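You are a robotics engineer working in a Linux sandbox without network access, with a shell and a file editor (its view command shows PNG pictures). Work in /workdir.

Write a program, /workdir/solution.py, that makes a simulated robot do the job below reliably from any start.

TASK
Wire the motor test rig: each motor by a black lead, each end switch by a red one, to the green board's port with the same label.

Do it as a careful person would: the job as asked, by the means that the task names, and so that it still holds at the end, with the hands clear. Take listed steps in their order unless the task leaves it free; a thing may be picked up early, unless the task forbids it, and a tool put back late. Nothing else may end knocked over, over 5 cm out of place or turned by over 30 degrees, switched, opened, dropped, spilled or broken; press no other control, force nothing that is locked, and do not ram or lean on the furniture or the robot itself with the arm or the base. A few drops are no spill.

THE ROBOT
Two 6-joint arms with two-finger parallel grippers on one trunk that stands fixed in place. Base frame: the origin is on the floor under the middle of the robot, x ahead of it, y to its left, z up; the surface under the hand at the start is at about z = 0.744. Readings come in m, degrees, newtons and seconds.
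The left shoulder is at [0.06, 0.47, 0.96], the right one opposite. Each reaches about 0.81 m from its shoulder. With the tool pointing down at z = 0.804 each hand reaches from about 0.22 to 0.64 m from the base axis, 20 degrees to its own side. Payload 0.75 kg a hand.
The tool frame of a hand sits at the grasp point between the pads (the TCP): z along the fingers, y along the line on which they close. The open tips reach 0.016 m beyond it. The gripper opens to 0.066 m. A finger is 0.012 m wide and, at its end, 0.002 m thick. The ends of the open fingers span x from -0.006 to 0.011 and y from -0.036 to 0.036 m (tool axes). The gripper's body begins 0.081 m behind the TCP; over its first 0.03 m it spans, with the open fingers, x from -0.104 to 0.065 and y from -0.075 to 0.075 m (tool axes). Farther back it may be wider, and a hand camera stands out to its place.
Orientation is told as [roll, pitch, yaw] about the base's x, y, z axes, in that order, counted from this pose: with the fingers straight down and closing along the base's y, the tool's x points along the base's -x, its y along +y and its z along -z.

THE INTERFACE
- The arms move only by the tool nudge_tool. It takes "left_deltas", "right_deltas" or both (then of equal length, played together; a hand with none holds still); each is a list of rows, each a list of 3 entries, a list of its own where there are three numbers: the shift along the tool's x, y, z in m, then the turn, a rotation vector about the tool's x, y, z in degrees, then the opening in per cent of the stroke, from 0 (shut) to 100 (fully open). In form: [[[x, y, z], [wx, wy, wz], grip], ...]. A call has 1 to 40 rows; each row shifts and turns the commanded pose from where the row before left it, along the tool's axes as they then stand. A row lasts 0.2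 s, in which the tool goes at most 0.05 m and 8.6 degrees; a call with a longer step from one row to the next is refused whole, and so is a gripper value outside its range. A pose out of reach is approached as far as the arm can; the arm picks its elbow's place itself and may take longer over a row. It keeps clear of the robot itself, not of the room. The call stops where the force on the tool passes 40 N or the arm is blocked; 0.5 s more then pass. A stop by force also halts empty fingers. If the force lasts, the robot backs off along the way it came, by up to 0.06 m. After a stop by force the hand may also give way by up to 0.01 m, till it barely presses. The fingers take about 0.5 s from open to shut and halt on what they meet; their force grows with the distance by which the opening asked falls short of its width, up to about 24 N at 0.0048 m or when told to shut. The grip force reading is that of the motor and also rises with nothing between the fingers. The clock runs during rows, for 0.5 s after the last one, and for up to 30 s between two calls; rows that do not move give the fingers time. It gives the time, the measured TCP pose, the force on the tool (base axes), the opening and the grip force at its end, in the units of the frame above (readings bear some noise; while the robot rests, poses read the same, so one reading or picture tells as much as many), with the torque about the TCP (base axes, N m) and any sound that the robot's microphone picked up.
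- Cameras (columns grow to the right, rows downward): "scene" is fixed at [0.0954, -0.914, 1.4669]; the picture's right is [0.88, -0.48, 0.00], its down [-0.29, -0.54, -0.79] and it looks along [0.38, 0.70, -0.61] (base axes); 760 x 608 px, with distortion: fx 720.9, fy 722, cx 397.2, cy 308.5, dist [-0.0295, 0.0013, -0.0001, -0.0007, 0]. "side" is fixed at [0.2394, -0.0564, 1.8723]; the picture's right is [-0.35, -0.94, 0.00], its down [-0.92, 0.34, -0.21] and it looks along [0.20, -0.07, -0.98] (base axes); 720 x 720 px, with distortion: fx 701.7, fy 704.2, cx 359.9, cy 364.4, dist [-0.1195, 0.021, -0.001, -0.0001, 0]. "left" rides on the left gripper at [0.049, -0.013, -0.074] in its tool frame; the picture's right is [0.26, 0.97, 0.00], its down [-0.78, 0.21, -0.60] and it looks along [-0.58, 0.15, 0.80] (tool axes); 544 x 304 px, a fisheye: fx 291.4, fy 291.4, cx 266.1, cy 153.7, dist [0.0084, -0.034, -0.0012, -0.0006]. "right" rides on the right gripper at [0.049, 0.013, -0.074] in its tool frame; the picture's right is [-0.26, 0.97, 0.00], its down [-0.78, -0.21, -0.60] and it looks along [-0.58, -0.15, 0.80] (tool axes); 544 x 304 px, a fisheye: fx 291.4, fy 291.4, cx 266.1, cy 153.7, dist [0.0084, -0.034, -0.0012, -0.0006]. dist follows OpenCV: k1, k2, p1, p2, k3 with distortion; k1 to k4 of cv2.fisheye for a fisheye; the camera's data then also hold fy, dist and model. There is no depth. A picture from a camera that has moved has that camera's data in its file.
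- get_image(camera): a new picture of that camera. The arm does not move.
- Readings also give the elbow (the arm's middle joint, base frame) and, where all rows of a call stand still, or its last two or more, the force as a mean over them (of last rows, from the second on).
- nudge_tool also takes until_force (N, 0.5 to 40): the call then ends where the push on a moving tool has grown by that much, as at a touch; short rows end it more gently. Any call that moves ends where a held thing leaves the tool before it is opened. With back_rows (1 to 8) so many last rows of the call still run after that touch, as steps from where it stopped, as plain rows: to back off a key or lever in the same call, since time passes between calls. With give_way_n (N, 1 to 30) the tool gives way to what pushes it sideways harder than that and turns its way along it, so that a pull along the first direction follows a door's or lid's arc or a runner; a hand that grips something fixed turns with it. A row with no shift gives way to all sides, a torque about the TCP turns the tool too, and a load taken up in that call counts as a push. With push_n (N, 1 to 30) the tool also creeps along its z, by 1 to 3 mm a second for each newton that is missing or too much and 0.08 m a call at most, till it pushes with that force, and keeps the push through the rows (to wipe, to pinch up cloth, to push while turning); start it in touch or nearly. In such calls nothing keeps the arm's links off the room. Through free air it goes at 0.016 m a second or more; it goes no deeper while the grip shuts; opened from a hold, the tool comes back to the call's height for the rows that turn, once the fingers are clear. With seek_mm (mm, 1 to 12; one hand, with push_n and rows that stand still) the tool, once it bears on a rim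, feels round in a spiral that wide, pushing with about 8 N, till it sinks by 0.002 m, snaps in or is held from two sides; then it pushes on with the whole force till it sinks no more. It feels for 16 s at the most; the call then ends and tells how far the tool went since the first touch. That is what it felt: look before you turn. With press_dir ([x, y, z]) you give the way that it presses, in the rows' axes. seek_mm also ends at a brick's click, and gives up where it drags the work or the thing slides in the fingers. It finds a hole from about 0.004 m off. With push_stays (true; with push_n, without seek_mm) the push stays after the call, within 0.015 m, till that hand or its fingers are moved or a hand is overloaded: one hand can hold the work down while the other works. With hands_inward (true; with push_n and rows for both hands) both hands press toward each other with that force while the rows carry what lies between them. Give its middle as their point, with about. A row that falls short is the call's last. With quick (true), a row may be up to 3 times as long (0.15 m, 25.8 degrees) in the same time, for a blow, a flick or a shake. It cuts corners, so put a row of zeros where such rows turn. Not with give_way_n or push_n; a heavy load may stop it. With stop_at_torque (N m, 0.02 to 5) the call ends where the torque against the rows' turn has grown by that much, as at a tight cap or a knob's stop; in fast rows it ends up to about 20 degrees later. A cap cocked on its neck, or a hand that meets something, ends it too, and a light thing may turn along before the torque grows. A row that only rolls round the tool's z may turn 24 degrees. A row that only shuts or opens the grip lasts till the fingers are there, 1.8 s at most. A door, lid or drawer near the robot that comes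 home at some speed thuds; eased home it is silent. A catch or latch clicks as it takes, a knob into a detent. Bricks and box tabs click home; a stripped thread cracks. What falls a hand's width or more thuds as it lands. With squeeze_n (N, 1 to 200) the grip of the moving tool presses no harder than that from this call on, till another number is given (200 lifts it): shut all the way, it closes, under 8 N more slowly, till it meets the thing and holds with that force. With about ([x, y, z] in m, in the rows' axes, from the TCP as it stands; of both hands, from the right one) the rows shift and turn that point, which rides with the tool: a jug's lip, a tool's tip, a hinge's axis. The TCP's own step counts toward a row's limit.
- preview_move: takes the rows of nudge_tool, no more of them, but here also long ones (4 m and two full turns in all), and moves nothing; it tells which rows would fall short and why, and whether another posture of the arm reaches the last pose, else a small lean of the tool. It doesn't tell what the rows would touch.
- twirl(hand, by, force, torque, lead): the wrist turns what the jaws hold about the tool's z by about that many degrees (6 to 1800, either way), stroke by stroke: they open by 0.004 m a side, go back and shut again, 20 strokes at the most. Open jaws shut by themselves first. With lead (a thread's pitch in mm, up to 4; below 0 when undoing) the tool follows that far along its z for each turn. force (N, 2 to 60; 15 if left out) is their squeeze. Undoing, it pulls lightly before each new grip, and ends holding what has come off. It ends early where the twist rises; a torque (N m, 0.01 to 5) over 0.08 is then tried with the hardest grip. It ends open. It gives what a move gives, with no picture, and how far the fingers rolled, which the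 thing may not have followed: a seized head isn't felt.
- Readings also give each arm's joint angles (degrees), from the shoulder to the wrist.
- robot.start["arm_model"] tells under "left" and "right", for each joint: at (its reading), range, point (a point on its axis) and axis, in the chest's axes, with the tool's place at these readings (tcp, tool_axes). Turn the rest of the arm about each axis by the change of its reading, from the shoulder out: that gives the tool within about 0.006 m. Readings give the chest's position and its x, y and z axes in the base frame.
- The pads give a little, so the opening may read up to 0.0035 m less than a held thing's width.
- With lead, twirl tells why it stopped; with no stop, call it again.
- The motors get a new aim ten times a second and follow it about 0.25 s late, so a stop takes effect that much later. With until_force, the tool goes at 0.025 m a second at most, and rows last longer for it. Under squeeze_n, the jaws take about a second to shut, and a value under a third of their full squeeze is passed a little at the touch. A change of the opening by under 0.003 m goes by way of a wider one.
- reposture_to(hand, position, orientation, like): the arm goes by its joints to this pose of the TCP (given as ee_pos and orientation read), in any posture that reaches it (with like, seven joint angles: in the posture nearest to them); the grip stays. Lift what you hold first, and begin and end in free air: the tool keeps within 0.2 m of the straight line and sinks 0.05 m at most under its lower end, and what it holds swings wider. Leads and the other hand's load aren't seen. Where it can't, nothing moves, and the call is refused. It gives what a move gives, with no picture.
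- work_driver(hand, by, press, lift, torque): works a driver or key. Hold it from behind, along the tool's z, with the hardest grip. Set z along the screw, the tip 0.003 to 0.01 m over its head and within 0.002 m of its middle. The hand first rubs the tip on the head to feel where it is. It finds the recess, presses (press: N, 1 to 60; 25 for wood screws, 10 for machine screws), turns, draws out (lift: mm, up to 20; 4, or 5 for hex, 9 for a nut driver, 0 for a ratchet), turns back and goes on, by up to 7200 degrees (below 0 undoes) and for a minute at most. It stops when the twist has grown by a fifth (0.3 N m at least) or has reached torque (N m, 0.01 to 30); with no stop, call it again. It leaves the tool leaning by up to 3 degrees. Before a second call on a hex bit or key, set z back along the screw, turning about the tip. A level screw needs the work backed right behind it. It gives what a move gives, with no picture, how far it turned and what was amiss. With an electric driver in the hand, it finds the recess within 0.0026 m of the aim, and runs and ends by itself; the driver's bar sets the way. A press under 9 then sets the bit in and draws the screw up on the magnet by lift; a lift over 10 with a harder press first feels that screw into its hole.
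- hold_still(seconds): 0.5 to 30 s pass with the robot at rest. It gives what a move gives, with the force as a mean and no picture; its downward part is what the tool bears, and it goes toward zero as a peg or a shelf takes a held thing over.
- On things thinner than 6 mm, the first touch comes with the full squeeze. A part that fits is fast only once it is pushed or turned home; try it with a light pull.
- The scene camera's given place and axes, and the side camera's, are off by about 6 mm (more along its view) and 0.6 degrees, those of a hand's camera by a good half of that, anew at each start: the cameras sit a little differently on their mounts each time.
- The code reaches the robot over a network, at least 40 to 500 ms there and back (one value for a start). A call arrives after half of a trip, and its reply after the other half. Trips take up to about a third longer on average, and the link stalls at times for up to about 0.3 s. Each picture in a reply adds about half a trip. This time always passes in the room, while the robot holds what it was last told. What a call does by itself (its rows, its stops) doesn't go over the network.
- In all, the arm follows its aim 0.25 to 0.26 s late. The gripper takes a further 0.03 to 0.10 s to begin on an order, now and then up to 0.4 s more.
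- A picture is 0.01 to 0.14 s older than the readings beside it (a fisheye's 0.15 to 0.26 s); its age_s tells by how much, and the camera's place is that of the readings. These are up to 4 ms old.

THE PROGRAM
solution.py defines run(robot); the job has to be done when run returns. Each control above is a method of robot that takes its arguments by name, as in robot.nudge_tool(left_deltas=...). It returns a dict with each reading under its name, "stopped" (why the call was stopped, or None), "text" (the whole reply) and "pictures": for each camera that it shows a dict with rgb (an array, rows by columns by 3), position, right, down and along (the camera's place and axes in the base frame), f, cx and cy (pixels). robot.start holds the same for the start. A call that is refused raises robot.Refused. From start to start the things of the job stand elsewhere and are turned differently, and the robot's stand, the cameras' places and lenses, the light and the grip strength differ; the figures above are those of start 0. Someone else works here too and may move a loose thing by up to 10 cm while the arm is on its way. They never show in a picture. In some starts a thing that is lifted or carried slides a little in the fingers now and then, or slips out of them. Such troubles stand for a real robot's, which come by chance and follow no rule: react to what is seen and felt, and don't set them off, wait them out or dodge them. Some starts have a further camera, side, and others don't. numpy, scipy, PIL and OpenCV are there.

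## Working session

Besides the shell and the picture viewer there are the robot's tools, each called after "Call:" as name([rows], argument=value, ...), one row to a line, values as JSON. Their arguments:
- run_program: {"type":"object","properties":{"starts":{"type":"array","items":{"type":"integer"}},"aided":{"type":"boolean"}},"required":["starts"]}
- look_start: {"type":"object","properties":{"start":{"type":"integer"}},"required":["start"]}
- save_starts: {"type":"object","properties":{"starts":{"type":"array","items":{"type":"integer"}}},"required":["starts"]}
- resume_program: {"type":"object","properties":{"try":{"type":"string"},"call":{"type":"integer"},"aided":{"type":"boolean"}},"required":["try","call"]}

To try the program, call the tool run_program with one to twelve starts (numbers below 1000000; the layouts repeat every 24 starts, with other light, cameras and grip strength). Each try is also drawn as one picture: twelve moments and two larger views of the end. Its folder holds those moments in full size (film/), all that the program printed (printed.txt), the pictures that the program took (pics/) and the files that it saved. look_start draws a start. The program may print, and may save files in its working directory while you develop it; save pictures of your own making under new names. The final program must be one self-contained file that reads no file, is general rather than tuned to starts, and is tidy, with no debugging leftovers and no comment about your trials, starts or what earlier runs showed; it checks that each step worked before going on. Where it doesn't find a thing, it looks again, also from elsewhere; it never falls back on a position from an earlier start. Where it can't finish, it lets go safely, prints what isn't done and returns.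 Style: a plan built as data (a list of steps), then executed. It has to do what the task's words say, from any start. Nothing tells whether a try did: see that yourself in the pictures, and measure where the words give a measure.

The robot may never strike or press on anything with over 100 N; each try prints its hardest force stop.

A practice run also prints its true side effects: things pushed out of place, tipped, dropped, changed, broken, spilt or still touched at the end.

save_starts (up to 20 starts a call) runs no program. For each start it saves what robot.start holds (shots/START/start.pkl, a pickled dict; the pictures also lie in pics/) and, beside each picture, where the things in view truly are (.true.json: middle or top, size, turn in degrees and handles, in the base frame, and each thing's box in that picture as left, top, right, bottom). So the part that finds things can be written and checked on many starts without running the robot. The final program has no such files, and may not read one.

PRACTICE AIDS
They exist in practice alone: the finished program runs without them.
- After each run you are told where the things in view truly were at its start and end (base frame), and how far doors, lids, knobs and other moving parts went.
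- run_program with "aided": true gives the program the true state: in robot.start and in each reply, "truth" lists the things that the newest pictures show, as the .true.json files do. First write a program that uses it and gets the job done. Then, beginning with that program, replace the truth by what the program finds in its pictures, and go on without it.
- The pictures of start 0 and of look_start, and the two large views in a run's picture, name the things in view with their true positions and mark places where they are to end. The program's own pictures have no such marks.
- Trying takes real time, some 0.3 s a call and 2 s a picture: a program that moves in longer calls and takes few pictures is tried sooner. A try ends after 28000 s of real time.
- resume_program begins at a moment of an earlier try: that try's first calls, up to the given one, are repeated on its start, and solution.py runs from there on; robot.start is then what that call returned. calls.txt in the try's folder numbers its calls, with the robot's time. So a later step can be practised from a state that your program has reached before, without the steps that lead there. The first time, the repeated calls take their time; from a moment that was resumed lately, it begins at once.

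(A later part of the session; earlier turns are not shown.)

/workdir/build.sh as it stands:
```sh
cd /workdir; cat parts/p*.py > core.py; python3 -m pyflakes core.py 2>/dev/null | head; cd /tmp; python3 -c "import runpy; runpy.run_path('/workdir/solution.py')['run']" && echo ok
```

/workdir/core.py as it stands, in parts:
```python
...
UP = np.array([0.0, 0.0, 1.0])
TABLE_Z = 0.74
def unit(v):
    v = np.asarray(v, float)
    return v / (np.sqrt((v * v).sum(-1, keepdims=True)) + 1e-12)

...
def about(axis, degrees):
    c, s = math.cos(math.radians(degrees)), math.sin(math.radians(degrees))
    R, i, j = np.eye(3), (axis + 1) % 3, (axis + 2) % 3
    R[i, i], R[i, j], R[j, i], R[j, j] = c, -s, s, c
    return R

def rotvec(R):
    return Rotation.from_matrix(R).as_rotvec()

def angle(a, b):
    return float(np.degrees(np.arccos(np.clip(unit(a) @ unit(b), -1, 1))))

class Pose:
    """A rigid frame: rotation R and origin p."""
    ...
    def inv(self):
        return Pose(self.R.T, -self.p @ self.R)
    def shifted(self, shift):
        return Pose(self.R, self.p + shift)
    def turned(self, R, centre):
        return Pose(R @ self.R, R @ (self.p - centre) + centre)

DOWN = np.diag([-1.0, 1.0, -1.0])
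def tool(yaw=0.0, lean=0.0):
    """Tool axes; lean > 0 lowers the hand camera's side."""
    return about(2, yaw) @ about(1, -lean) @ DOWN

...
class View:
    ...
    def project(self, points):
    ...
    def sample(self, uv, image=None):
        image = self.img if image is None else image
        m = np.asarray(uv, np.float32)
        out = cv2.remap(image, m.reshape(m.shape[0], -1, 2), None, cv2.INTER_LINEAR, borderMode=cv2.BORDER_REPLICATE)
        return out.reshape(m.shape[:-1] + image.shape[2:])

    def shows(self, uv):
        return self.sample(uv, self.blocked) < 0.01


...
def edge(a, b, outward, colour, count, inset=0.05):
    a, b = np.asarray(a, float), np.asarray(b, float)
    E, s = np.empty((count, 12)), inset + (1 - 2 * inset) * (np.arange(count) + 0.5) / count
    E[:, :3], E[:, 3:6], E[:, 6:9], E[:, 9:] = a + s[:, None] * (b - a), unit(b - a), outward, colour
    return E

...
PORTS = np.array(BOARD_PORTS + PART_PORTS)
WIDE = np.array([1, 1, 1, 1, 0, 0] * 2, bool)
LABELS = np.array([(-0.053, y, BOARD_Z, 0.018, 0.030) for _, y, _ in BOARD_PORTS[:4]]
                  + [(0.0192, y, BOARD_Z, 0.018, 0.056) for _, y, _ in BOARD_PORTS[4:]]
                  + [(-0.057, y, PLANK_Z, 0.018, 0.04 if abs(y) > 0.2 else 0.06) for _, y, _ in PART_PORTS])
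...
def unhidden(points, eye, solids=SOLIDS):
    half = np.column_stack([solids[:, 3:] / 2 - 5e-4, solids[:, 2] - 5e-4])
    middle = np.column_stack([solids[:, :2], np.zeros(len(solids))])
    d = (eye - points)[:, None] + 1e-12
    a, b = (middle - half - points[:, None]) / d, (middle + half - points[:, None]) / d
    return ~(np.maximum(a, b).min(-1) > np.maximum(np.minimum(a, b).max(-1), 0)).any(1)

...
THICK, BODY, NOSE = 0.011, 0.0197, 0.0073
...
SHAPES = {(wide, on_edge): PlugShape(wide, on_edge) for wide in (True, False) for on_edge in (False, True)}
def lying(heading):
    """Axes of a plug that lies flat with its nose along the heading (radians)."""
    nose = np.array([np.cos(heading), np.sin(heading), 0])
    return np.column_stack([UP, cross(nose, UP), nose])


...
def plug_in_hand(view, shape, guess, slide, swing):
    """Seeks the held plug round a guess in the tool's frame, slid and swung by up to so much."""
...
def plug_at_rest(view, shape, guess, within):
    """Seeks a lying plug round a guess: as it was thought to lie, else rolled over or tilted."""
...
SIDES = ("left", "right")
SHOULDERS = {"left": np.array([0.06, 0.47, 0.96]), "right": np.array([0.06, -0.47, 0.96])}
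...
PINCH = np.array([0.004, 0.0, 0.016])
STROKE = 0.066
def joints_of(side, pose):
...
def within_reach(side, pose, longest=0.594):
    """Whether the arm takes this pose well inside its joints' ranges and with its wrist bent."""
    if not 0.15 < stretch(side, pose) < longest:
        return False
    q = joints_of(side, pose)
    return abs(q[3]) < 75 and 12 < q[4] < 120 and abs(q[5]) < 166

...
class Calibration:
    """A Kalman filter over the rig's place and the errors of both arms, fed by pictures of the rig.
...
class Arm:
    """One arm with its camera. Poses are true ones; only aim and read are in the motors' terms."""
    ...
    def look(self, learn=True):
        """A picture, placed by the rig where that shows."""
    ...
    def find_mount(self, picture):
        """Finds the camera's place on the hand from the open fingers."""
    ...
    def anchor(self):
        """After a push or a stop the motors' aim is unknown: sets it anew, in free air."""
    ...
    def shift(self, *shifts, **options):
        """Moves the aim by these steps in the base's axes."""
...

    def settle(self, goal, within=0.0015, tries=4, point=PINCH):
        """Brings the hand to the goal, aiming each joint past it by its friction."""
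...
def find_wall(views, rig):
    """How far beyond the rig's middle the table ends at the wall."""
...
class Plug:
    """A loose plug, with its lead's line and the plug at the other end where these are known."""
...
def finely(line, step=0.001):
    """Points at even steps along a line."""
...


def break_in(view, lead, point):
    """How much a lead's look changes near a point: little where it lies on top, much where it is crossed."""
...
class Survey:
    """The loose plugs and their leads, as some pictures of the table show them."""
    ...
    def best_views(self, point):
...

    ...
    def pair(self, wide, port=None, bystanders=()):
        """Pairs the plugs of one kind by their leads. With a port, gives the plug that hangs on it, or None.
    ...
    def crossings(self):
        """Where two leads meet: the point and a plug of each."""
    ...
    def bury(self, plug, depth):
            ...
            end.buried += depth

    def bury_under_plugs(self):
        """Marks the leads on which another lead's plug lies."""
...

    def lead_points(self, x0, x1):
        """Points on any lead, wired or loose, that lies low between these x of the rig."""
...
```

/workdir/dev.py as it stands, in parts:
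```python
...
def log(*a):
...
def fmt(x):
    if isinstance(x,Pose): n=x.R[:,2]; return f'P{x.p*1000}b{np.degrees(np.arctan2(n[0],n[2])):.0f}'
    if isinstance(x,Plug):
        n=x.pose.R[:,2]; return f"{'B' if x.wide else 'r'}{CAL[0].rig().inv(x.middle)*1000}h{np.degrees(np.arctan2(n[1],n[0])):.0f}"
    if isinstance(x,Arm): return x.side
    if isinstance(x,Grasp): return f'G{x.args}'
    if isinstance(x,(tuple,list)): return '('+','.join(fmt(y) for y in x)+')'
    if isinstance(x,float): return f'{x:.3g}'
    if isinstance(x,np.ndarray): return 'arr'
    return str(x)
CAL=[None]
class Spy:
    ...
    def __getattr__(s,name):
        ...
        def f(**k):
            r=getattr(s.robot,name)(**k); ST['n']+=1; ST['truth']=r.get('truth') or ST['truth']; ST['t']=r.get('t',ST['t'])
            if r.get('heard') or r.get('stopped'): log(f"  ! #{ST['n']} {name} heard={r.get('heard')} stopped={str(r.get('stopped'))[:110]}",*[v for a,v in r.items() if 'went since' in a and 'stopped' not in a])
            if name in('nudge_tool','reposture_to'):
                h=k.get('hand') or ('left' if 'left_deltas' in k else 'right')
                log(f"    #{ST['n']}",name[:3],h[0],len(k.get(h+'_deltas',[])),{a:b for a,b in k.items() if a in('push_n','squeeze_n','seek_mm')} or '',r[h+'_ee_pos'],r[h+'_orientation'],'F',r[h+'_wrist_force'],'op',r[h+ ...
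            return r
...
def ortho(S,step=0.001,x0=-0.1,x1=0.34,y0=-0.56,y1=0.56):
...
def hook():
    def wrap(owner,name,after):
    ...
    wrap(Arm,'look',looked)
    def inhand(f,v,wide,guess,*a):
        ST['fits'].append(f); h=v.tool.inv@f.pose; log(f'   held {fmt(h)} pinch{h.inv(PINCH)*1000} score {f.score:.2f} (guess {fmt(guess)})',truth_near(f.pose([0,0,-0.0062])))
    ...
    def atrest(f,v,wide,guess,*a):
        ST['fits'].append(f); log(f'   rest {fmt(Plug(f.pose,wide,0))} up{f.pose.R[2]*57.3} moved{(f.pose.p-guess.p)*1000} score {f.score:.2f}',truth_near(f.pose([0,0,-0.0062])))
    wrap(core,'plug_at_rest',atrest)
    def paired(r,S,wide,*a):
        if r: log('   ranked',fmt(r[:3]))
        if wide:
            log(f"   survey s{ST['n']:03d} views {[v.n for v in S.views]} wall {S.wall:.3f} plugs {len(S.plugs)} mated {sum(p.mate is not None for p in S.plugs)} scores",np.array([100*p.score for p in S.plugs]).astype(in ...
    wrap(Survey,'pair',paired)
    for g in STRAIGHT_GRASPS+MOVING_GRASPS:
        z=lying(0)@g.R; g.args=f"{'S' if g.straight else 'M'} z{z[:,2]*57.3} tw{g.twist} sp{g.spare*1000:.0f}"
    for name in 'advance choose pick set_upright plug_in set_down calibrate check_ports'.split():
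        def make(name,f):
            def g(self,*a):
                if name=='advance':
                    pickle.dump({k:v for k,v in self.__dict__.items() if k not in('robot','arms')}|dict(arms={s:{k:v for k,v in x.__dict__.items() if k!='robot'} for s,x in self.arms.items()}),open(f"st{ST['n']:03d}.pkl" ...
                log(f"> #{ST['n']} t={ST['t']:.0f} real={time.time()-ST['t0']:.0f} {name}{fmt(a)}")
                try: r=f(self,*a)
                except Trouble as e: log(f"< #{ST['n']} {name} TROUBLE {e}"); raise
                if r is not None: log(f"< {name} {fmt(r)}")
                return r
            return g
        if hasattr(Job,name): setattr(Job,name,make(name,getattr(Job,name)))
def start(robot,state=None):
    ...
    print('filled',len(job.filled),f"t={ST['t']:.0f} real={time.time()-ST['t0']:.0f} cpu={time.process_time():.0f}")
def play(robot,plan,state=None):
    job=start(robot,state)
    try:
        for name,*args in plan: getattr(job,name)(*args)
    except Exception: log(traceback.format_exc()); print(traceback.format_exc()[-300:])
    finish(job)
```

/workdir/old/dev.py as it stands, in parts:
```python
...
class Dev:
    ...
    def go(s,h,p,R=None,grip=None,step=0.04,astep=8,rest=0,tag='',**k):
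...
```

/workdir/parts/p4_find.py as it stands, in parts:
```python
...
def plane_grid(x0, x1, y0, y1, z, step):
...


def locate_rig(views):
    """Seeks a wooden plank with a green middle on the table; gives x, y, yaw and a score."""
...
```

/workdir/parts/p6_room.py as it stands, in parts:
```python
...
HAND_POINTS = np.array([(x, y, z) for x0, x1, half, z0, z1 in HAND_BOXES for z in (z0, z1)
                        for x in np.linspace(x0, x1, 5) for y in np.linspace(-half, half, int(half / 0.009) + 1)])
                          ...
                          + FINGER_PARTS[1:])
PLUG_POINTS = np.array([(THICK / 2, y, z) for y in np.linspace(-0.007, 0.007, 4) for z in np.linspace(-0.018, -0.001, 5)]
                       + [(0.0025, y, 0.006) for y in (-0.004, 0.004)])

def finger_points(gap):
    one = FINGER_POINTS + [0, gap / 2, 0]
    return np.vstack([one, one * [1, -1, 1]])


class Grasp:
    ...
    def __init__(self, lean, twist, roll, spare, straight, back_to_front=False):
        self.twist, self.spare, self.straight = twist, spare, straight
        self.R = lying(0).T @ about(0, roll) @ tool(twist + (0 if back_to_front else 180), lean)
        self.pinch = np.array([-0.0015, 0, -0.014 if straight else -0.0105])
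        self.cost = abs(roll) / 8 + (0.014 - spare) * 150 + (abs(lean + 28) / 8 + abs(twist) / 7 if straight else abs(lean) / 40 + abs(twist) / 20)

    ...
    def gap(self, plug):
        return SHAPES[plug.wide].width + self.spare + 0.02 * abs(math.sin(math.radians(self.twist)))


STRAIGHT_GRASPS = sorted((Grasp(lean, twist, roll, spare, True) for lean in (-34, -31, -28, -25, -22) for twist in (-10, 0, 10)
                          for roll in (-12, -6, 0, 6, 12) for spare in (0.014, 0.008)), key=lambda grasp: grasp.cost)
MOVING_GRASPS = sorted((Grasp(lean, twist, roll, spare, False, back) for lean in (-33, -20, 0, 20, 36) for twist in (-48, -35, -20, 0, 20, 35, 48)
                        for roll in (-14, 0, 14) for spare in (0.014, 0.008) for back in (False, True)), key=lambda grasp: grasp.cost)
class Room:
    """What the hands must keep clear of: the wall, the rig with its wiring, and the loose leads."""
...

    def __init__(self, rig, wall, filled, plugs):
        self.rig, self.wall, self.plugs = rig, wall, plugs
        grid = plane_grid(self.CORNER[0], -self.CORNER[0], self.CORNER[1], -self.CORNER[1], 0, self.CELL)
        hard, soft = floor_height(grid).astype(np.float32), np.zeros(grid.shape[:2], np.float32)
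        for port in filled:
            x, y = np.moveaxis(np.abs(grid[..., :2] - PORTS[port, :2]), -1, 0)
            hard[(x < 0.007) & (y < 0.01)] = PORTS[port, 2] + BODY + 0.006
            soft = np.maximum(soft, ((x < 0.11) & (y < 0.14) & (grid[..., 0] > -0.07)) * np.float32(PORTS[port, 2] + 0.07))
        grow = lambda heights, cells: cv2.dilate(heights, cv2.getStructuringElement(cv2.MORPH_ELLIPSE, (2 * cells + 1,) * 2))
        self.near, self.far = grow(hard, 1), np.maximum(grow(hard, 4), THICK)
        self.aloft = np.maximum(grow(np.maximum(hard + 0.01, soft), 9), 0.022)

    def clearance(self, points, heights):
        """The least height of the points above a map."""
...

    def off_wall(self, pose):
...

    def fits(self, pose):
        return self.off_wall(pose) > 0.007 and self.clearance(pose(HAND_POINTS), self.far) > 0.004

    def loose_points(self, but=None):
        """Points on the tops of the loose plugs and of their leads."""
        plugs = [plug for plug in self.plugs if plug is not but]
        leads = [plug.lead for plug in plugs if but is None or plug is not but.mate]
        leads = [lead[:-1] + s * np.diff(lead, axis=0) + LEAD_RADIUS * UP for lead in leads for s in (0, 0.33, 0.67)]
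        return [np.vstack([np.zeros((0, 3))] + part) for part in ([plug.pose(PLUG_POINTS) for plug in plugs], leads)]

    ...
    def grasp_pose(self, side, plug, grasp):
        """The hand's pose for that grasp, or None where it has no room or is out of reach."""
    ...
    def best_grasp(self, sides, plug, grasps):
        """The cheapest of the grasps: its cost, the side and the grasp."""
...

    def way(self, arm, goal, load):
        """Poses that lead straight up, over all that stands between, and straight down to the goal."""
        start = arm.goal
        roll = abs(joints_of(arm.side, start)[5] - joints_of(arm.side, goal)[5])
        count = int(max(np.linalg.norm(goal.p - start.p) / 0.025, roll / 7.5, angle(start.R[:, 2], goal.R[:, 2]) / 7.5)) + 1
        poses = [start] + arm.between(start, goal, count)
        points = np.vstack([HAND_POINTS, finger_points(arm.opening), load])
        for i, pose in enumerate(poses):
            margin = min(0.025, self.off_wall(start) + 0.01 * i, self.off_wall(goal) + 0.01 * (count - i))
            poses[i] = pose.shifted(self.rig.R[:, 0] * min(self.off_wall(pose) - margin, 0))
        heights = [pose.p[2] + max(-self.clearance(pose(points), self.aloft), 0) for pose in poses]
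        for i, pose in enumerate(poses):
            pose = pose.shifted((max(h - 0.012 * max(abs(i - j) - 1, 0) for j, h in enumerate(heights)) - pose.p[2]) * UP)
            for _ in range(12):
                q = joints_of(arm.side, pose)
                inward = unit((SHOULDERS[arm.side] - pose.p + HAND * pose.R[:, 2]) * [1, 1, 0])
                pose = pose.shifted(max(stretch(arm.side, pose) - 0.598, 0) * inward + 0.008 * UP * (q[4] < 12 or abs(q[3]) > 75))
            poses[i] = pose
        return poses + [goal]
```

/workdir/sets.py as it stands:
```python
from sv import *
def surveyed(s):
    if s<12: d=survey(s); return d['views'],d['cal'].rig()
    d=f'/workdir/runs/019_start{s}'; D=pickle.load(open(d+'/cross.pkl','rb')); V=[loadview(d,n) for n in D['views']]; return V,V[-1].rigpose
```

```bash
cd /workdir; python3 - <<'E'
p='parts/p6_room.py'; s=open(p).read()
a=s.index('PLUG_POINTS = '); b=s.index('def finger_points')
s=s[:a]+'PLATFORM_X, PLATFORM_Z = 0.175, 0.83\n\n\n'+s[b:]
s=s.replace("self.pinch = np.array([-0.0015, 0, -0.014 if straight else -0.0105])","self.pinch = np.array([-0.0015, 0, -0.0158 if straight else -0.0105])")
s=s.replace("return SHAPES[plug.wide].width + self.spare","return SHAPES[plug.wide, False].width + self.spare")
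s=s.replace('''    def __init__(self, rig, wall, filled, plugs):
        self.rig, self.wall, self.plugs = rig, wall, plugs
''','''    def __init__(self, rig, wall, filled=(), plugs=(), by_edge=np.zeros((0, 3))):
        self.rig, self.wall, self.plugs, self.by_edge = rig, wall, plugs, by_edge
''')
s=s.replace('''        return self.off_wall(pose) > 0.007 and self.clearance(pose(HAND_POINTS), self.far) > 0.004
''','''        points = pose(HAND_POINTS)
        return (self.off_wall(pose) > 0.007 and self.clearance(points, self.far) > 0.004
                and not np.any((points[:, 0] < PLATFORM_X + 0.006) & (points[:, 2] < PLATFORM_Z + 0.006)))
''')
s=s.replace("[plug.pose(PLUG_POINTS) for plug in plugs]","[plug.pose(np.vstack([plug.shape.top, plug.shape.nose])) for plug in plugs]")
s=s.replace('''    def way(self, arm, goal, load):''','''    def viewpoints(self, arm, point, distance):
        """Poses from which the arm's camera sees a point between its open fingers, each with its cost."""
        ray, roll = unit(np.array([-0.012, 0, 0.02]) - arm.mount.p), joints_of(arm.side, arm.read)[5]
        for yaw, lean in itertools.product(range(-180, 180, 30), (-30, -20, -10, 0, 10, 20)):
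            R = tool(yaw, lean)
            pose = Pose(R, point - R @ (arm.mount.p + distance * ray))
            back = 1.2 * max(-self.clearance(pose(finger_points(STROKE)), self.aloft), 0)
            pose = pose.shifted(-back * R @ ray)
            if within_reach(arm.side, pose) and self.fits(pose) and self.off_wall(pose) > 0.02:
                yield angle(R @ ray, -UP) / 10 + abs(joints_of(arm.side, pose)[5] - roll) / 90 + back / 0.02, pose

    def way(self, arm, goal, load):''')
open(p,'w').write(s)

p='parts/p4_find.py'; s=open(p).read()
s+='''

def label_hue(views, rig, label):
    """The hue of a label, as a point on the unit circle."""
    x, y, z, a, b = label
    points, total = plane_grid(x - 0.35 * a, x + 0.35 * a, y - 0.42 * b, y + 0.42 * b, z, 0.001).reshape(-1, 3), 0
    for view in views:
        u = view.project(rig(points))
        colours = view.sample(u)[view.shows(u) & unhidden(points + 0.001 * UP, rig.inv(view.pose.p))]
        total += np.sum(colours @ np.exp(2j * np.pi * np.arange(3) / 3))
    return total / (abs(total) + 1e-9)


def match_labels(views, rig):
    """The pairs of a part's port and the board's port whose labels agree; None where they aren't made out."""
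    hues, links = np.array([label_hue(views, rig, label) for label in LABELS]), []
    for wide in (False, True):
        ports = np.flatnonzero(WIDE == wide).tolist()
        board, parts = ports[:len(ports) // 2], ports[len(ports) // 2:]
        order = min(itertools.permutations(board), key=lambda order: np.abs(hues[parts] - hues[list(order)]).sum())
        links += zip(parts, order)
    return links if all(abs(hues[a]) > 0.5 and abs(hues[a] - hues[b]) < 0.4 for a, b in links) else None


'''
open(p,'w').write(s)
E
cat > parts/p7_job.py <<'E'
# ---------------------------------------------------------------- the job
SWING = 13.0        # degrees between the fingers and a plug that is held for plugging in
EDGE_X = 0.0794     # the plank's far edge, against which plugs are set upright
NAMES = "X Y Z E".split() + ["X STOP", "Y STOP"]
NO_LOAD = np.zeros((0, 3))


class Trouble(Exception):
    """Something didn't work as it should; the job looks again and has another go."""


class Hold:
    """A plug in a hand: how it was taken, and its pose in the tool's frame."""
    def __init__(self, arm, plug, grasp):
        self.arm, self.plug, self.grasp, self.taken = arm, plug, grasp, arm.pose
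        self.pose = arm.pose.inv @ plug.pose

    @property
    def swing(self):
        return math.degrees(math.atan2(self.pose.R[0, 2], self.pose.R[2, 2]))

    @property
    def load(self):
        return self.pose(self.plug.shape.points)

    @property
    def tip(self):
        return self.pose([0, 0, NOSE])


class Job:
    def __init__(self, robot):
        self.robot, self.calibration = robot, Calibration(0, 0, 0)
        self.arms = {side: Arm(robot, side, self.calibration) for side in SIDES}
        self.parked = dict.fromkeys(SIDES, False)
        self.wall, self.room, self.hold = 0.3, None, None
        self.links, self.partner, self.filled = [], {}, set()
        self.bystanders, self.shunned, self.spare_goes, self.pops = [], [], 20, 0

    @property
    def rig(self):
        return self.calibration.rig()

    # ---- moving about
    def travel(self, arm, goal, gap=None):
        for other in self.arms.values():
            if other is not arm and not self.parked[other.side]:
                self.park(other)
        self.parked[arm.side] = False
        self.move(arm, goal, gap)

    def move(self, arm, goal, gap=None):
        arm.anchor()
        load = self.hold.load if self.hold and self.hold.arm is arm else NO_LOAD
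        if not arm.go(*self.room.way(arm, goal, load), gap=gap, rest=1):
            raise Trouble(arm.reply["stopped"])

    def park(self, arm):
        self.move(arm, Pose(tool(), SHOULDERS[arm.side] * [0, 1.1, 0] + [0.28, 0, 1.05]), gap=STROKE)
        self.parked[arm.side] = True

    def station(self, side, x, y, z):
        """A pose at or behind this place of the rig's frame from which the hand's camera looks ahead and down."""
        poses = (self.rig @ Pose(tool(0, min(130 * back - 10, 0)), [x - back, y, z]) for back in np.arange(0, 0.2, 0.01))
        return next((pose for pose in poses if within_reach(side, pose)), None)

    def pictures(self, ys, x=0.0, z=0.24):
        """Pictures from above these places along the rig, each by the nearer arm."""
        views = []
        for side in sorted(SIDES, key=lambda side: self.parked[side]):
            sign, arm = np.sign(SHOULDERS[side][1]), self.arms[side]
            for y in sorted(ys, key=lambda y: sign * y):
                pose = self.station(side, x, y, z)
                if pose and sign * self.rig([0, y, 0])[1] >= 0:
                    self.travel(arm, pose, gap=STROKE)
                    views.append(arm.look())
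        return views

    def look_closely(self, point):
        options = [(cost + 2 * self.parked[side], arm, pose) for side, arm in self.arms.items()
                   for cost, pose in self.room.viewpoints(arm, point, 0.12)]
        if options:
            _, arm, pose = min(options, key=lambda option: option[0])
            self.travel(arm, pose, gap=STROKE)
            return arm.look()

    # ---- getting to know the place
    def find_rig(self):
        pictures = self.robot.start["pictures"]
        for arm in self.arms.values():
            arm.find_mount(pictures[arm.side])
        x, y, yaw, score = locate_rig([View(picture) for picture in pictures.values()])
        self.calibration.x[:3] = x, y, yaw
        self.room = Room(self.rig, self.wall)
        for arm in self.arms.values():
            self.park(arm)

    def calibrate(self, side):
        arm, sign, seen = self.arms[side], np.sign(SHOULDERS[side][1]), 0
        for yaw, lean, x, z in ((0, 0, -0.04, 0.24), (70, -15, 0, 0.18), (-70, -15, 0, 0.18), (0, 0, -0.06, 0.2), (-40, 0, -0.04, 0.26), (40, 0, -0.04, 0.16)):
            poses = (self.rig @ Pose(tool(sign * yaw, lean), [x, sign * y, z]) for y in np.arange(0.1, 0.5, 0.01))
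            self.travel(arm, next(pose for pose in poses if sign * pose.p[1] > 0.05 and within_reach(side, pose)), gap=STROKE)
            seen += arm.look().rig is not None
            if seen == 3:
                return
        raise Trouble("the %s hand's camera doesn't make out the rig" % side)

    def read_labels(self):
        views = []
        for ys in ((-0.18, 0.18), (-0.27, -0.06, 0.06, 0.27)):
            views += self.pictures(ys, x=-0.06)
            self.links = match_labels(views, self.rig)
            if self.links:
                self.partner = {a: b for link in self.links for a, b in (link, link[::-1])}
                return
        raise Trouble("the labels aren't made out")

    def survey(self, tether):
        """Looks over the table, from more places where plugs are missing; gives the plug that hangs on the tether."""
        views = []
        for count, x, z in ((8, 0.0, 0.24), (7, 0.06, 0.2), (5, -0.08, 0.24)):
            views += self.pictures((np.arange(count) - (count - 1) / 2) * 0.135, x, z)
            self.wall = find_wall(views[:8], self.rig)
            survey = Survey(views, self.rig, self.wall, self.filled)
            plug = None if tether is None else survey.pair(WIDE[tether], tether, self.bystanders)
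            for wide in {False, True} - {None if tether is None else WIDE[tether]}:
                survey.pair(wide)
            self.room = Room(self.rig, self.wall, self.filled, survey.plugs, survey.lead_points(0.083, 0.105))
            whole = len(survey.plugs) + len(self.filled) >= len(PORTS)
            if (whole or count < 8) and (plug or tether is None):
                break
        return survey, plug

    def sort_out(self, survey):
        """Finds which lead lies on which."""
        survey.bury_under_plugs()
        for point, a, b in survey.crossings():
            view = self.look_closely(point) or survey.best_views(point)[0]
            lower = np.nan_to_num(break_in(view, a.lead, point) - break_in(view, b.lead, point))
            survey.bury(a if lower > 0 else b, min(abs(lower) / 0.25, 1))

    # ---- choosing
    def seat(self, side, port, shape, held):
        """How a plug that is held like this is best put into the port; None where the arm can't do it."""
        towards = np.sign(PORTS[self.partner[port], 1] - PORTS[port, 1])
        for yaw in (90 * towards, -90 * towards) if shape.on_edge else (0,):
            seat = self.rig @ Pose(about(2, yaw) @ DOWN, PORTS[port])
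            if all(within_reach(side, seat.shifted(h * UP) @ held.inv) for h in (0.003, 0.03)) and self.room.fits(seat @ held.inv):
                return seat
        return None

    def pluggers(self, port, shape):
        """The arms that reach the port with such a plug."""
        helds = [Pose(about(1, swing), PINCH + about(1, swing) @ [0, 0, 0.013]) for swing in (SWING - 8, SWING + 3)]
        return [side for side in SIDES if all(self.seat(side, port, shape, held) for held in helds)]

    def way_to_take(self, plug, port):
        """The cost, side and grasp for getting this plug on its way to the port."""
        cost, side, grasp = self.room.best_grasp(self.pluggers(port, plug.shape), plug, STRAIGHT_GRASPS)
        straight = (cost + 3 * self.failures(plug), side, grasp)
        if straight[0] < 5:
            return straight
        cost, side, grasp = self.room.best_grasp(SIDES, plug, MOVING_GRASPS)
        return min(straight, (cost + 6, side, grasp), key=lambda option: option[0])

    def failures(self, plug):
        return sum(np.linalg.norm(plug.middle - spot) < 0.015 for spot in self.shunned)

    def detour(self, leads, links):
        """How far, along the rig, these leads lie from these pairs of ports when they are shared out best."""
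        ys = [self.rig.inv(lead.lead)[:, 1].mean() for lead in leads]
        ys += [np.nan] * (len(links) - len(ys))
        return min(np.nansum([abs(y - 1.6 * PORTS[list(link), 1].mean()) for y, link in zip(order, links)]) for order in itertools.permutations(ys, len(links)))

    def choose(self, survey):
        """The loose plug to begin the next lead with, and the port for it: of a lead that lies on top."""
        options, unwired = [], [link for link in self.links if not self.filled.intersection(link)]
        for plug, link in itertools.product(survey.plugs, unwired):
            if plug.wide != WIDE[link[0]]:
                continue
            leads, links = [lead for lead in survey.leads() if lead.wide == plug.wide], [other for other in unwired if WIDE[other[0]] == plug.wide]
            detour = self.detour([plug], [link]) - self.detour(leads, links)
            detour += self.detour([lead for lead in leads if lead not in (plug, plug.mate)], [other for other in links if other != link])
            for port in link:
                at, end = self.rig(PORTS[port] * [1, 1, 0]), plug.lead[-1]
                dragged = np.linalg.norm((end - at)[:2]) - Survey.LENGTH[plug.wide] + 0.045
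                cost = 20 * plug.buried + 10 * (plug.mate is None) + 4 * plug.wide + detour / 0.04 + 3 * self.failures(plug) + (port != link[0])
                cost += max(dragged, -dragged - 0.06, 0) / 0.04 + np.linalg.norm(plug.middle - at) / 0.1
                options.append((cost, plug, port, unit((at - end) * [1, 1, 0]) * max(dragged, 0)))
        best = (np.inf, None, None)
        for cost, plug, port, drag in sorted(options, key=lambda option: option[0]):
            if cost > best[0]:
                break
            cost += self.way_to_take(plug, port)[0]
            if plug.mate and cost < best[0]:
                lay, plug.mate.pose = plug.mate.pose, plug.mate.pose.shifted(drag)
                cost += 0.7 * min(self.way_to_take(plug.mate, self.partner[port])[0], 20)
                plug.mate.pose = lay
            best = min(best, (cost, plug, port), key=lambda option: option[0])
        if best[1] is None:
            raise Trouble("no lead can be taken")
        return best[1:]

    # ---- handling a plug
    def look_at_lying(self, arm, plug, within):
        fit = plug_at_rest(arm.look(), plug.shape, plug.pose, within)
        if fit.score > 0.5:
            plug.pose, plug.shape = fit.pose, fit.model
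        return fit.score > 0.5

    def pick(self, plug, port):
        """Takes the plug after two closer looks."""
        for _ in range(3):
            _, side, first = self.way_to_take(plug, port)
            if first is None:
                raise Trouble("the plug can't be reached")
            arm = self.arms[side]
            self.travel(arm, first.pose(plug).shifted(0.06 * UP), gap=0.045)
            if not self.look_at_lying(arm, plug, 0.009) and not self.failures(plug):
                raise Trouble("the plug isn't where it was seen")
            alike = [other for other in (STRAIGHT_GRASPS if first.straight else MOVING_GRASPS) if np.linalg.norm(rotvec(other.R.T @ first.R)) < 0.35]
            grasp = self.room.best_grasp([side], plug, alike)[2]
            if grasp:
                break
        else:
            raise Trouble("there is no room to take the plug")
        goal = self.room.grasp_pose(side, plug, grasp)
        arm.settle(goal.shifted(0.02 * UP), tries=1)
        self.look_at_lying(arm, plug, 0.003)
        arm.grip = 100 * grasp.gap(plug) / STROKE
        if not arm.settle(self.room.grasp_pose(side, plug, grasp) or goal):
            raise Trouble(arm.reply["stopped"])
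        arm.go(gap=0, rest=4)
        self.hold = Hold(arm, plug, grasp)
        if not arm.shift(0.02 * UP, 0.025 * UP, step=0.015, rest=1) or arm.opening < 0.007:
            raise Trouble("the fingers hold no plug")

    def look_at_held(self, slide, swing):
        """Finds how the held plug sits in the fingers."""
        hold, arm, plug = self.hold, self.hold.arm, self.hold.plug
        plug.shape = min((SHAPES[plug.wide, on_edge] for on_edge in (False, True)), key=lambda shape: abs(arm.opening + 0.001 - shape.width))
        if abs(arm.opening + 0.001 - plug.shape.width) > 0.0014:
            raise Trouble("the fingers don't hold the plug by its sides")
        view, guess = arm.look(), Pose(about(1, hold.swing), hold.pose.p * [1, 0, 1])
        fit = plug_in_hand(view, plug.shape, guess, slide, swing)
        if fit.score < 0.5:
            fit = max(fit, plug_in_hand(view, plug.shape, guess, 0.008, 24), key=lambda fit: fit.score)
        if fit.score < 0.35:
            raise Trouble("the held plug isn't made out")
        hold.pose = view.tool.inv @ fit.pose
        x, _, z = hold.pose.inv(PINCH)
        if not (-0.022 < z < -0.007 and abs(x) < plug.shape.thick / 2 + 0.002):
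            raise Trouble("the plug sits badly in the fingers")

    def pivot_pose(self, port):
        """Where the held plug's nose is best set down beside the plank's far edge: the hand's lean and the y."""
        arm, plug, tether, options = self.hold.arm, self.hold.plug, self.partner[port], []
        plugs, leads = self.rig.inv(self.room.loose_points(plug)[0]), self.rig.inv(self.room.by_edge)
        leads = leads[np.linalg.norm(self.room.by_edge[:, None] - finely(plug.lead[:20], 0.004), axis=2).min(1) > 0.006]
        here = self.rig.inv(arm.pose.p)[1]
        for lean, y in itertools.product((20, 16, 12), np.arange(-0.31, 0.311, 0.01)):
            R = self.rig.R @ tool(0, lean)
            first, last = Pose(R, self.rig([EDGE_X + 0.007, y, 0.006]) - R @ self.hold.tip), Pose(R, self.rig([EDGE_X - 0.003, y, 0.019]) - R @ PINCH)
            if within_reach(arm.side, first) and within_reach(arm.side, last) and self.room.fits(last):
                cost = (20 - lean) / 8 + abs(y - here) / 0.15 + abs(y - PORTS[port, 1]) / 0.1
                cost += 20 * np.any((np.abs(plugs[:, 1] - y) < 0.025) & (np.abs(plugs[:, 0] - 0.088) < 0.022))
                cost += min(np.sum((np.abs(leads[:, 1] - y) < 0.02) * np.where(leads[:, 0] < 0.096, 1, 0.3)) / 4, 4)
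                cost += sum(abs(y - PORTS[other, 1]) < 0.035 for other in self.filled)
                if tether in self.filled:
                    cost += max(np.linalg.norm(PORTS[tether, :2] - [0.11, y]) - Survey.LENGTH[plug.wide] + 0.09, 0) / 0.005
                options.append((cost, lean, y))
        if not options:
            raise Trouble("there is no place to set the plug upright")
        return min(options)[1:]

    def set_upright(self, port):
        """Swings the plug between the eased fingers, its nose against the plank's edge."""
        hold, arm = self.hold, self.hold.arm
        lean, y = self.pivot_pose(port)
        R, ahead, edge_x = self.rig.R @ tool(0, lean), self.rig.R[:, 0], EDGE_X + hold.plug.shape.nose_size[0] / 2
        spot = np.array([edge_x + 0.004, y, 0.0035 + hold.plug.shape.nose_size[0] / 2])
        pinch = lambda: self.rig.inv(arm.pose(PINCH))[0]
        self.travel(arm, Pose(R, self.rig(spot) + 0.025 * UP - R @ hold.tip))
        self.look_at_held(0.002, 4)
        arm.settle(Pose(R, self.rig(spot) - R @ hold.tip), tries=2)
        arm.go(rest=8, push_n=2, press_dir=(-UP @ arm.aim.R).tolist())
        arm.shift(-ahead * np.clip(self.rig.inv(arm.pose(hold.tip))[0] - edge_x + 0.004, 0.004, 0.014), step=0.003, rest=1)
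        arm.go(squeeze_n=5, rest=2)
        end, radius = edge_x - 0.002 + (SWING - lean) * 0.000385, 0.0235
        xs = np.linspace(pinch(), min(end + 0.004, pinch()), 6)
        rise = np.sqrt(radius ** 2 - np.minimum(xs - edge_x, 0.021) ** 2) + np.minimum((xs[0] - xs) / 2, 0.003)
        arm.shift(*(ahead * np.diff(xs)[:, None] + UP * np.diff(rise)[:, None]), step=0.002, rest=1)
        for _ in range(3):
            if pinch() > end + 0.0008:
                arm.shift(ahead * (end - pinch()), step=0.002, rest=1)
        swing = SWING + 2 + (pinch() - end) / 0.000385
        arm.go(squeeze_n=200, rest=3)
        arm.shift(0.008 * ahead + 0.004 * UP, 0.04 * UP + 0.01 * ahead, step=0.02, rest=1)
        hold.pose = hold.pose.turned(about(1, swing - hold.swing), PINCH - [0, 0, 0.005]).shifted([0, 0, -0.001])
        self.look_at_held(0.0048, 12)

    def plug_in(self, port, seat):
        """Brings the held plug in low, so that it sweeps leads off the port, and pushes it till it snaps."""
        hold, arm, ahead = self.hold, self.hold.arm, self.rig.R[:, 0]
        upright = self.rig.inv @ seat
        over = lambda height, x=0.0: (self.rig @ upright).shifted((NOSE + height) * UP + x * ahead) @ hold.pose.inv
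        self.travel(arm, over(0.025, -0.02))
        for height, sweep in ((0.005, (-0.02, 0)), (0.003, (-0.02, -0.005, 0.012)), (0.003, (0.015, 0, -0.012)), (0.006, (0,))):
            self.look_at_held(0.0024, 4)
            for x in sweep:
                arm.settle(over(height, x), tries=1)
            arm.look()
            arm.settle(over(0.003), within=0.001, tries=3, point=hold.tip)
            snaps = arm.heard.count("snap")
            arm.go(rest=5, push_n=14, seek_mm=4, press_dir=(-UP @ arm.aim.R).tolist())
            if arm.heard.count("snap") > snaps:
                break
            arm.shift(0.03 * UP, step=0.01, rest=1)
            arm.anchor()
        else:
            raise Trouble("the plug doesn't snap into the port")
        self.filled.add(port)
        self.room = Room(self.rig, self.wall, self.filled)
        self.let_go(hold.plug.shape.width + 0.01, -arm.pose.R[:, 2])

    def let_go(self, gap, away):
        arm, self.hold = self.hold.arm, None
        arm.go(gap=gap, rest=3, squeeze_n=200)
        arm.shift(0.02 * away, 0.03 * away, step=0.015, rest=1)

    def set_down(self, port):
        """Lays the held plug on a free spot from which it can be taken straight to the port."""
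        hold, arm, plug, tether = self.hold, self.hold.arm, self.hold.plug, self.partner[port]
        heading = math.atan2(plug.pose.R[1, 2], plug.pose.R[0, 2]) + math.radians(hold.grasp.twist)
        loose, was, sides = self.room.loose_points(plug), self.rig.inv(plug.middle), self.pluggers(port, plug.shape)
        spots = [(np.hypot(x - was[0], y - was[1]) / 0.08 + abs(spin) / 25 + max((was[:2] - (x, y)) @ plug.pose.R[:2, 2], 0) / 0.04, x, y, spin)
                 for x in np.arange(0.125, self.wall - 0.095, 0.02) for y in was[1] + np.arange(-0.3, 0.31, 0.025) for spin in range(-80, 81, 20)]
        best = (np.inf, None)
        for cost, x, y, spin in sorted(spots):
            if cost > best[0]:
                break
            spot, R = self.rig([x, y, plug.shape.thick / 2]), about(2, spin) @ hold.taken.R
            for points, price, near in zip(loose, (8, 3), (0.04, 0.028)):
                cost += price * (np.linalg.norm(points - spot, axis=1).min(initial=1) < near)
            cost += 3 * any(np.linalg.norm(spot - other) < 0.03 for other in self.shunned)
            if tether in self.filled:
                cost += max(np.linalg.norm(PORTS[tether, :2] - [x, y]) - Survey.LENGTH[plug.wide] + 0.04, 0) / 0.004
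            goal = Pose(R, spot - R @ PINCH)
            goal = goal.shifted((TABLE_Z + 0.0015 - goal(np.vstack([hold.load, finger_points(0.03)]))[:, 2].min()) * UP)
            if cost > best[0] or abs(y) > 0.5 or not within_reach(arm.side, goal) or not self.room.fits(goal):
                continue
            for off in (-0.3, 0, 0.3):
                R = lying(heading + math.radians(spin) + off)
                ghost = Plug(Pose(R, spot + 0.01 * R[:, 2]), plug.shape)
                cost += 0 if any(self.room.grasp_pose(side, ghost, STRAIGHT_GRASPS[0]) for side in sides) else 3 + 8 * abs(y - PORTS[port, 1])
            best = min(best, (cost, goal), key=lambda option: option[0])
        goal = best[1] or hold.taken.shifted(0.01 * UP)
        try:
            self.travel(arm, goal.shifted(0.02 * UP))
            arm.settle(goal, tries=2)
        finally:
            self.let_go(0.036, UP)

    def carry_home(self, port):
        """Sets the held plug upright and plugs it in."""
        hold = self.hold
        self.look_at_held(0.0036, 8)
        for _ in range(3):
            self.set_upright(port)
            seat = hold.swing < 28 and self.seat(hold.arm.side, port, hold.plug.shape, hold.pose)
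            if seat:
                return self.plug_in(port, seat)
        raise Trouble("the plug doesn't swing upright")

    def advance(self):
        """One go at the wiring: a plug is plugged in, or laid where it can be taken better."""
        tether = next((port for port in sorted(self.filled) if self.partner[port] not in self.filled), None)
        survey, plug = self.survey(tether)
        if tether is None:
            self.sort_out(survey)
            plug, port = self.choose(survey)
        elif plug is None:
            raise Trouble("the lead's other plug isn't found")
        else:
            port = self.partner[tether]
        self.bystanders = [other.middle for other in survey.plugs if other not in (plug, plug.mate)]
        try:
            self.pick(plug, port)
            if self.hold.grasp.straight:
                self.carry_home(port)
        except Trouble:
            self.shunned.append(plug.middle)
            raise
        finally:
            if self.hold and self.hold.arm.opening > 0.002:
                self.set_down(port)
            elif self.hold:
                self.let_go(0.036, UP)

    def wire_lead(self, number):
        """Goes on till so many leads are plugged in at both ends."""
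        while len(self.filled) < 2 * number or self.half_wired():
            before = len(self.filled)
            try:
                self.advance()
            except Trouble as trouble:
                print("Another go is needed:", trouble)
            self.spare_goes -= len(self.filled) <= before
            if self.spare_goes < 0:
                raise Trouble("too many goes have failed")

    def half_wired(self):
        return any(self.partner[port] not in self.filled for port in self.filled)

    def check_ports(self):
        self.pictures((-0.25, -0.12, -0.03, 0.03, 0.12, 0.25), x=-0.045, z=0.15)

    def clear_hands(self):
        for arm in self.arms.values():
            self.park(arm)


PLAN = ([("find_rig",), ("calibrate", "left"), ("calibrate", "right"), ("read_labels",)]
        + [("wire_lead", number) for number in range(1, 7)] + [("check_ports",), ("clear_hands",)])
E
python3 - <<'E'
p='/workdir/dev.py'; s=open(p).read()
a=s.index("    def inhand("); b=s.index("    for g in STRAIGHT_GRASPS")
s=s[:a]+'''    def inhand(f,v,shape,guess,*a):
        ST['fits'].append(f); h=v.tool.inv@f.pose; log(f"   held#{v.n} b{np.degrees(np.arctan2(h.R[0,2],h.R[2,2])):.0f} pinch{h.inv(PINCH)[::2]*1000} sc {f.score:.2f}",'EDGE'*shape.on_edge,f"(guess b{np.degrees(np.arctan2(guess.R[0,2],guess.R[2,2])):.0f} {guess.inv(PINCH)[::2]*1000})")
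    wrap(core,'plug_in_hand',inhand)
    def atrest(f,v,shape,guess,*a):
        ST['fits'].append(f); log(f'   rest#{v.n} {fmt(Plug(f.pose,f.model))} tilt{f.pose.R[2,1:]*57.3} moved{(f.pose.p-guess.p)*1000} sc {f.score:.2f}')
    wrap(core,'plug_at_rest',atrest)
    def paired(r,S,wide,port=None,*a):
        if port is not None: log('   ranked',fmt(S.ranked[:3]))
    wrap(Survey,'pair',paired)
    def surveyed(r,S,*a):
        log(f"   survey s{ST['n']:03d} plugs {len(S.plugs)} mated {sum(p.mate is not None for p in S.plugs)} wall {S.wall:.3f} minscore {min([p.score for p in S.plugs],default=0):.2f} norig {sum(v.rig is None for v in S.views)}"); cv2.imwrite(f"s{ST['n']:03d}.jpg",ortho(S)[...,::-1])
        pickle.dump(dict(views=[v.n for v in S.views],plugs=[(p.pose,p.wide) for p in S.plugs]),open(f"s{ST['n']:03d}.pkl",'wb'))
    wrap(Survey,'lead_points',surveyed)
    wrap(core,'break_in',lambda r,v,lead,c: log(f'   break#{v.n} at{CAL[0].rig().inv(c)[:2]*1000} from{CAL[0].rig().inv(lead[0])[:2]*1000} {r:.2f}'))
'''+s[b:]
s=s.replace("'advance choose pick set_upright plug_in set_down calibrate check_ports'","'advance choose way_to_take_ pick pivot_pose set_upright plug_in set_down read_labels check_ports draw_out press_home'")
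s=s.replace('''{'B' if x.wide else 'r'}{CAL''','''{'B' if x.wide else 'r'}{'e'*x.shape.on_edge}{CAL''')
s=s.replace('''                log(f"> #{ST['n']} t={ST['t']:.0f} real={time.time()-ST['t0']:.0f} {name}{fmt(a)}")''','''                if name not in('choose','pivot_pose'): log(f"> #{ST['n']} {name}{fmt(a[:1] if name=='plug_in' else a)}",f"t={ST['t']:.0f} real={time.time()-ST['t0']:.0f} filled={sorted(self.filled)}" if name=='advance' else '')''')
s=s.replace('''                if r is not None: log(f"< {name} {fmt(r)}")''','''                if r is not None: log(f"< {name} {fmt(r)}")
                if name=='pick': log('   grasp',self.hold.arm.side,fmt(self.hold.grasp),'op',self.hold.arm.opening)
                if name=='read_labels': log('   links',self.links)''')
s=s.replace("def play(robot,plan,state=None):\n    job=start(robot,state)\n","def play(robot,plan,state=None,spare=4):\n    job=start(robot,state); job.spare_goes=spare; core.print=log\n")
s=s.replace('''stopped={str(r.get('stopped'))[:110]}"''','''stopped={str(r.get('stopped')).replace('it sank and bears again, or is held from two sides; the commanded pose is now t','sank').replace('stopped in ','')[:70]}"''')
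open(p,'w').write(s)
E
cat > solution.py <<'E'
import sys; sys.path.insert(0,"/workdir")
import dev
def run(robot): dev.play(robot, dev.PLAN)
E
sh build.sh
cat > t7.py <<'E'
# offline: choose() on saved surveys
from sets import *
import dev, sets, sys
from dev import *
sets.loadview=loadview
for s in map(int,sys.argv[1:]):
    V,rig=surveyed(s); job=Job.__new__(Job); job.calibration=Calibration(*rig.p[:2],np.degrees(np.arctan2(rig.R[1,0],rig.R[0,0]))); CAL[0]=job.calibration
    job.filled=set(); job.shunned=[]; job.wall=0.322; job.links=[(10,5),(11,4),(6,0),(7,2),(8,1),(9,3)]; job.partner={a:b for l in job.links for a,b in (l,l[::-1])}
    S=Survey(V,rig,0.322,[]); S.pair(False); S.pair(True); job.room=Room(rig,0.322,(),S.plugs,S.lead_points(.083,.105)); S.bury_under_plugs()
    for c,a,b in S.crossings():
        v=S.best_views(c)[0]; S.bury(a if break_in(v,a.lead,c)>break_in(v,b.lead,c) else b,1)
    out=[]; t=time.time()
    for k in range(6):
        try: p,port=job.choose(S)
        except Trouble as e: out.append(str(e)); break
        w=job.way_to_take(p,port); out.append(f"{fmt(p)}->{port} {w[1][0]}{'S' if w[2].straight else 'M'}{w[0]:.0f}")
        S.plugs.remove(p); p.mate in S.plugs and S.plugs.remove(p.mate); job.filled|={port,job.partner[port]}; job.room=Room(rig,0.322,job.filled,S.plugs)
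        for q in S.plugs: q.buried=0
        for c,a,b in S.crossings():
            v=S.best_views(c)[0]; S.bury(a if break_in(v,a.lead,c)>break_in(v,b.lead,c) else b,1)
    print(s,f'{time.time()-t:.0f}s',match_labels(V,rig),out,flush=True)
print([[job.pluggers(p,SHAPES[True,e]) for p in range(12)] for e in (False,True)])
E
(python3 t7.py 0 2 > /tmp/a.txt 2>&1 &  python3 t7.py 13 22 > /tmp/b.txt 2>&1; wait); cat /tmp/a.txt /tmp/b.txt
```

```text
ok
0 2s None ['B[ 86.3 380.4   5.1]h103->6 lS0', 'B[ 147.9 -363.8    5.3]h-88->8 rS0', 'r[116.2 115.8   5.3]h-87->10 lS0', 'B[ 216.5 -409.3    6. ]h-89->9 rS0', 'r[ 163.1 -265.7    5.8]h-110->11 rS0', 'B[260.8 295.5   5.4]h94->7 lM9']
2 1s None ['B[ 53.  411.5   5.5]h107->6 lS0', 'r[147.9 334.5   5.2]h85->10 lS0', 'B[ 126.5 -381.1    5.3]h-89->8 rS0', 'r[ 150.8 -119.7    5.9]h75->11 rS0', 'B[ 130.3 -436.2    6.2]h-108->9 rS0', 'B[228.9 417.    5.1]h94->7 lS1']
[[['left', 'right'], ['right'], ['right'], ['right'], ['right'], ['right'], ['left'], ['left'], ['right'], ['right'], ['left', 'right'], ['right']], [['left', 'right'], ['right'], ['right'], ['right'], ['right'], ['right'], ['left'], ['left'], ['right'], ['right'], ['left', 'right'], ['right']]]
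13 2s None ['r[163.9 312.8   5.9]h83->10 lS0', 'B[  62.9 -404.2    5.1]h-102->8 rS0', 'B[115.4 415.5   4.7]h87->6 lS0', 'B[ 168.  -179.9    7.5]h67->9 rS4', 'r[102.5 -10.8   5.9]h108->11 rS0', 'B[182.6 395.3   5.6]h102->7 lS0']
22 3s None ['B[ 161.7 -405.7    6.5]h-96->9 rS0', 'r[130.2  67.1   5.6]h-87->10 lS1', 'B[202.7  84.1   5.5]h-103->6 rM7', 'r[  85.3 -425.4    6. ]h-97->11 rS0', 'B[  77.1 -379.2    5.3]h-96->8 rS0', 'B[268.6 -41.6   5.9]h-93->7 rM9']
[[['right'], ['right'], ['right'], ['right'], ['right'], ['right'], ['left'], ['left'], ['right'], ['right'], ['left', 'right'], ['right']], [['right'], ['right'], ['right'], ['right'], ['right'], ['right'], ['left'], ['left'], ['right'], ['right'], ['left', 'right'], ['right']]]
```

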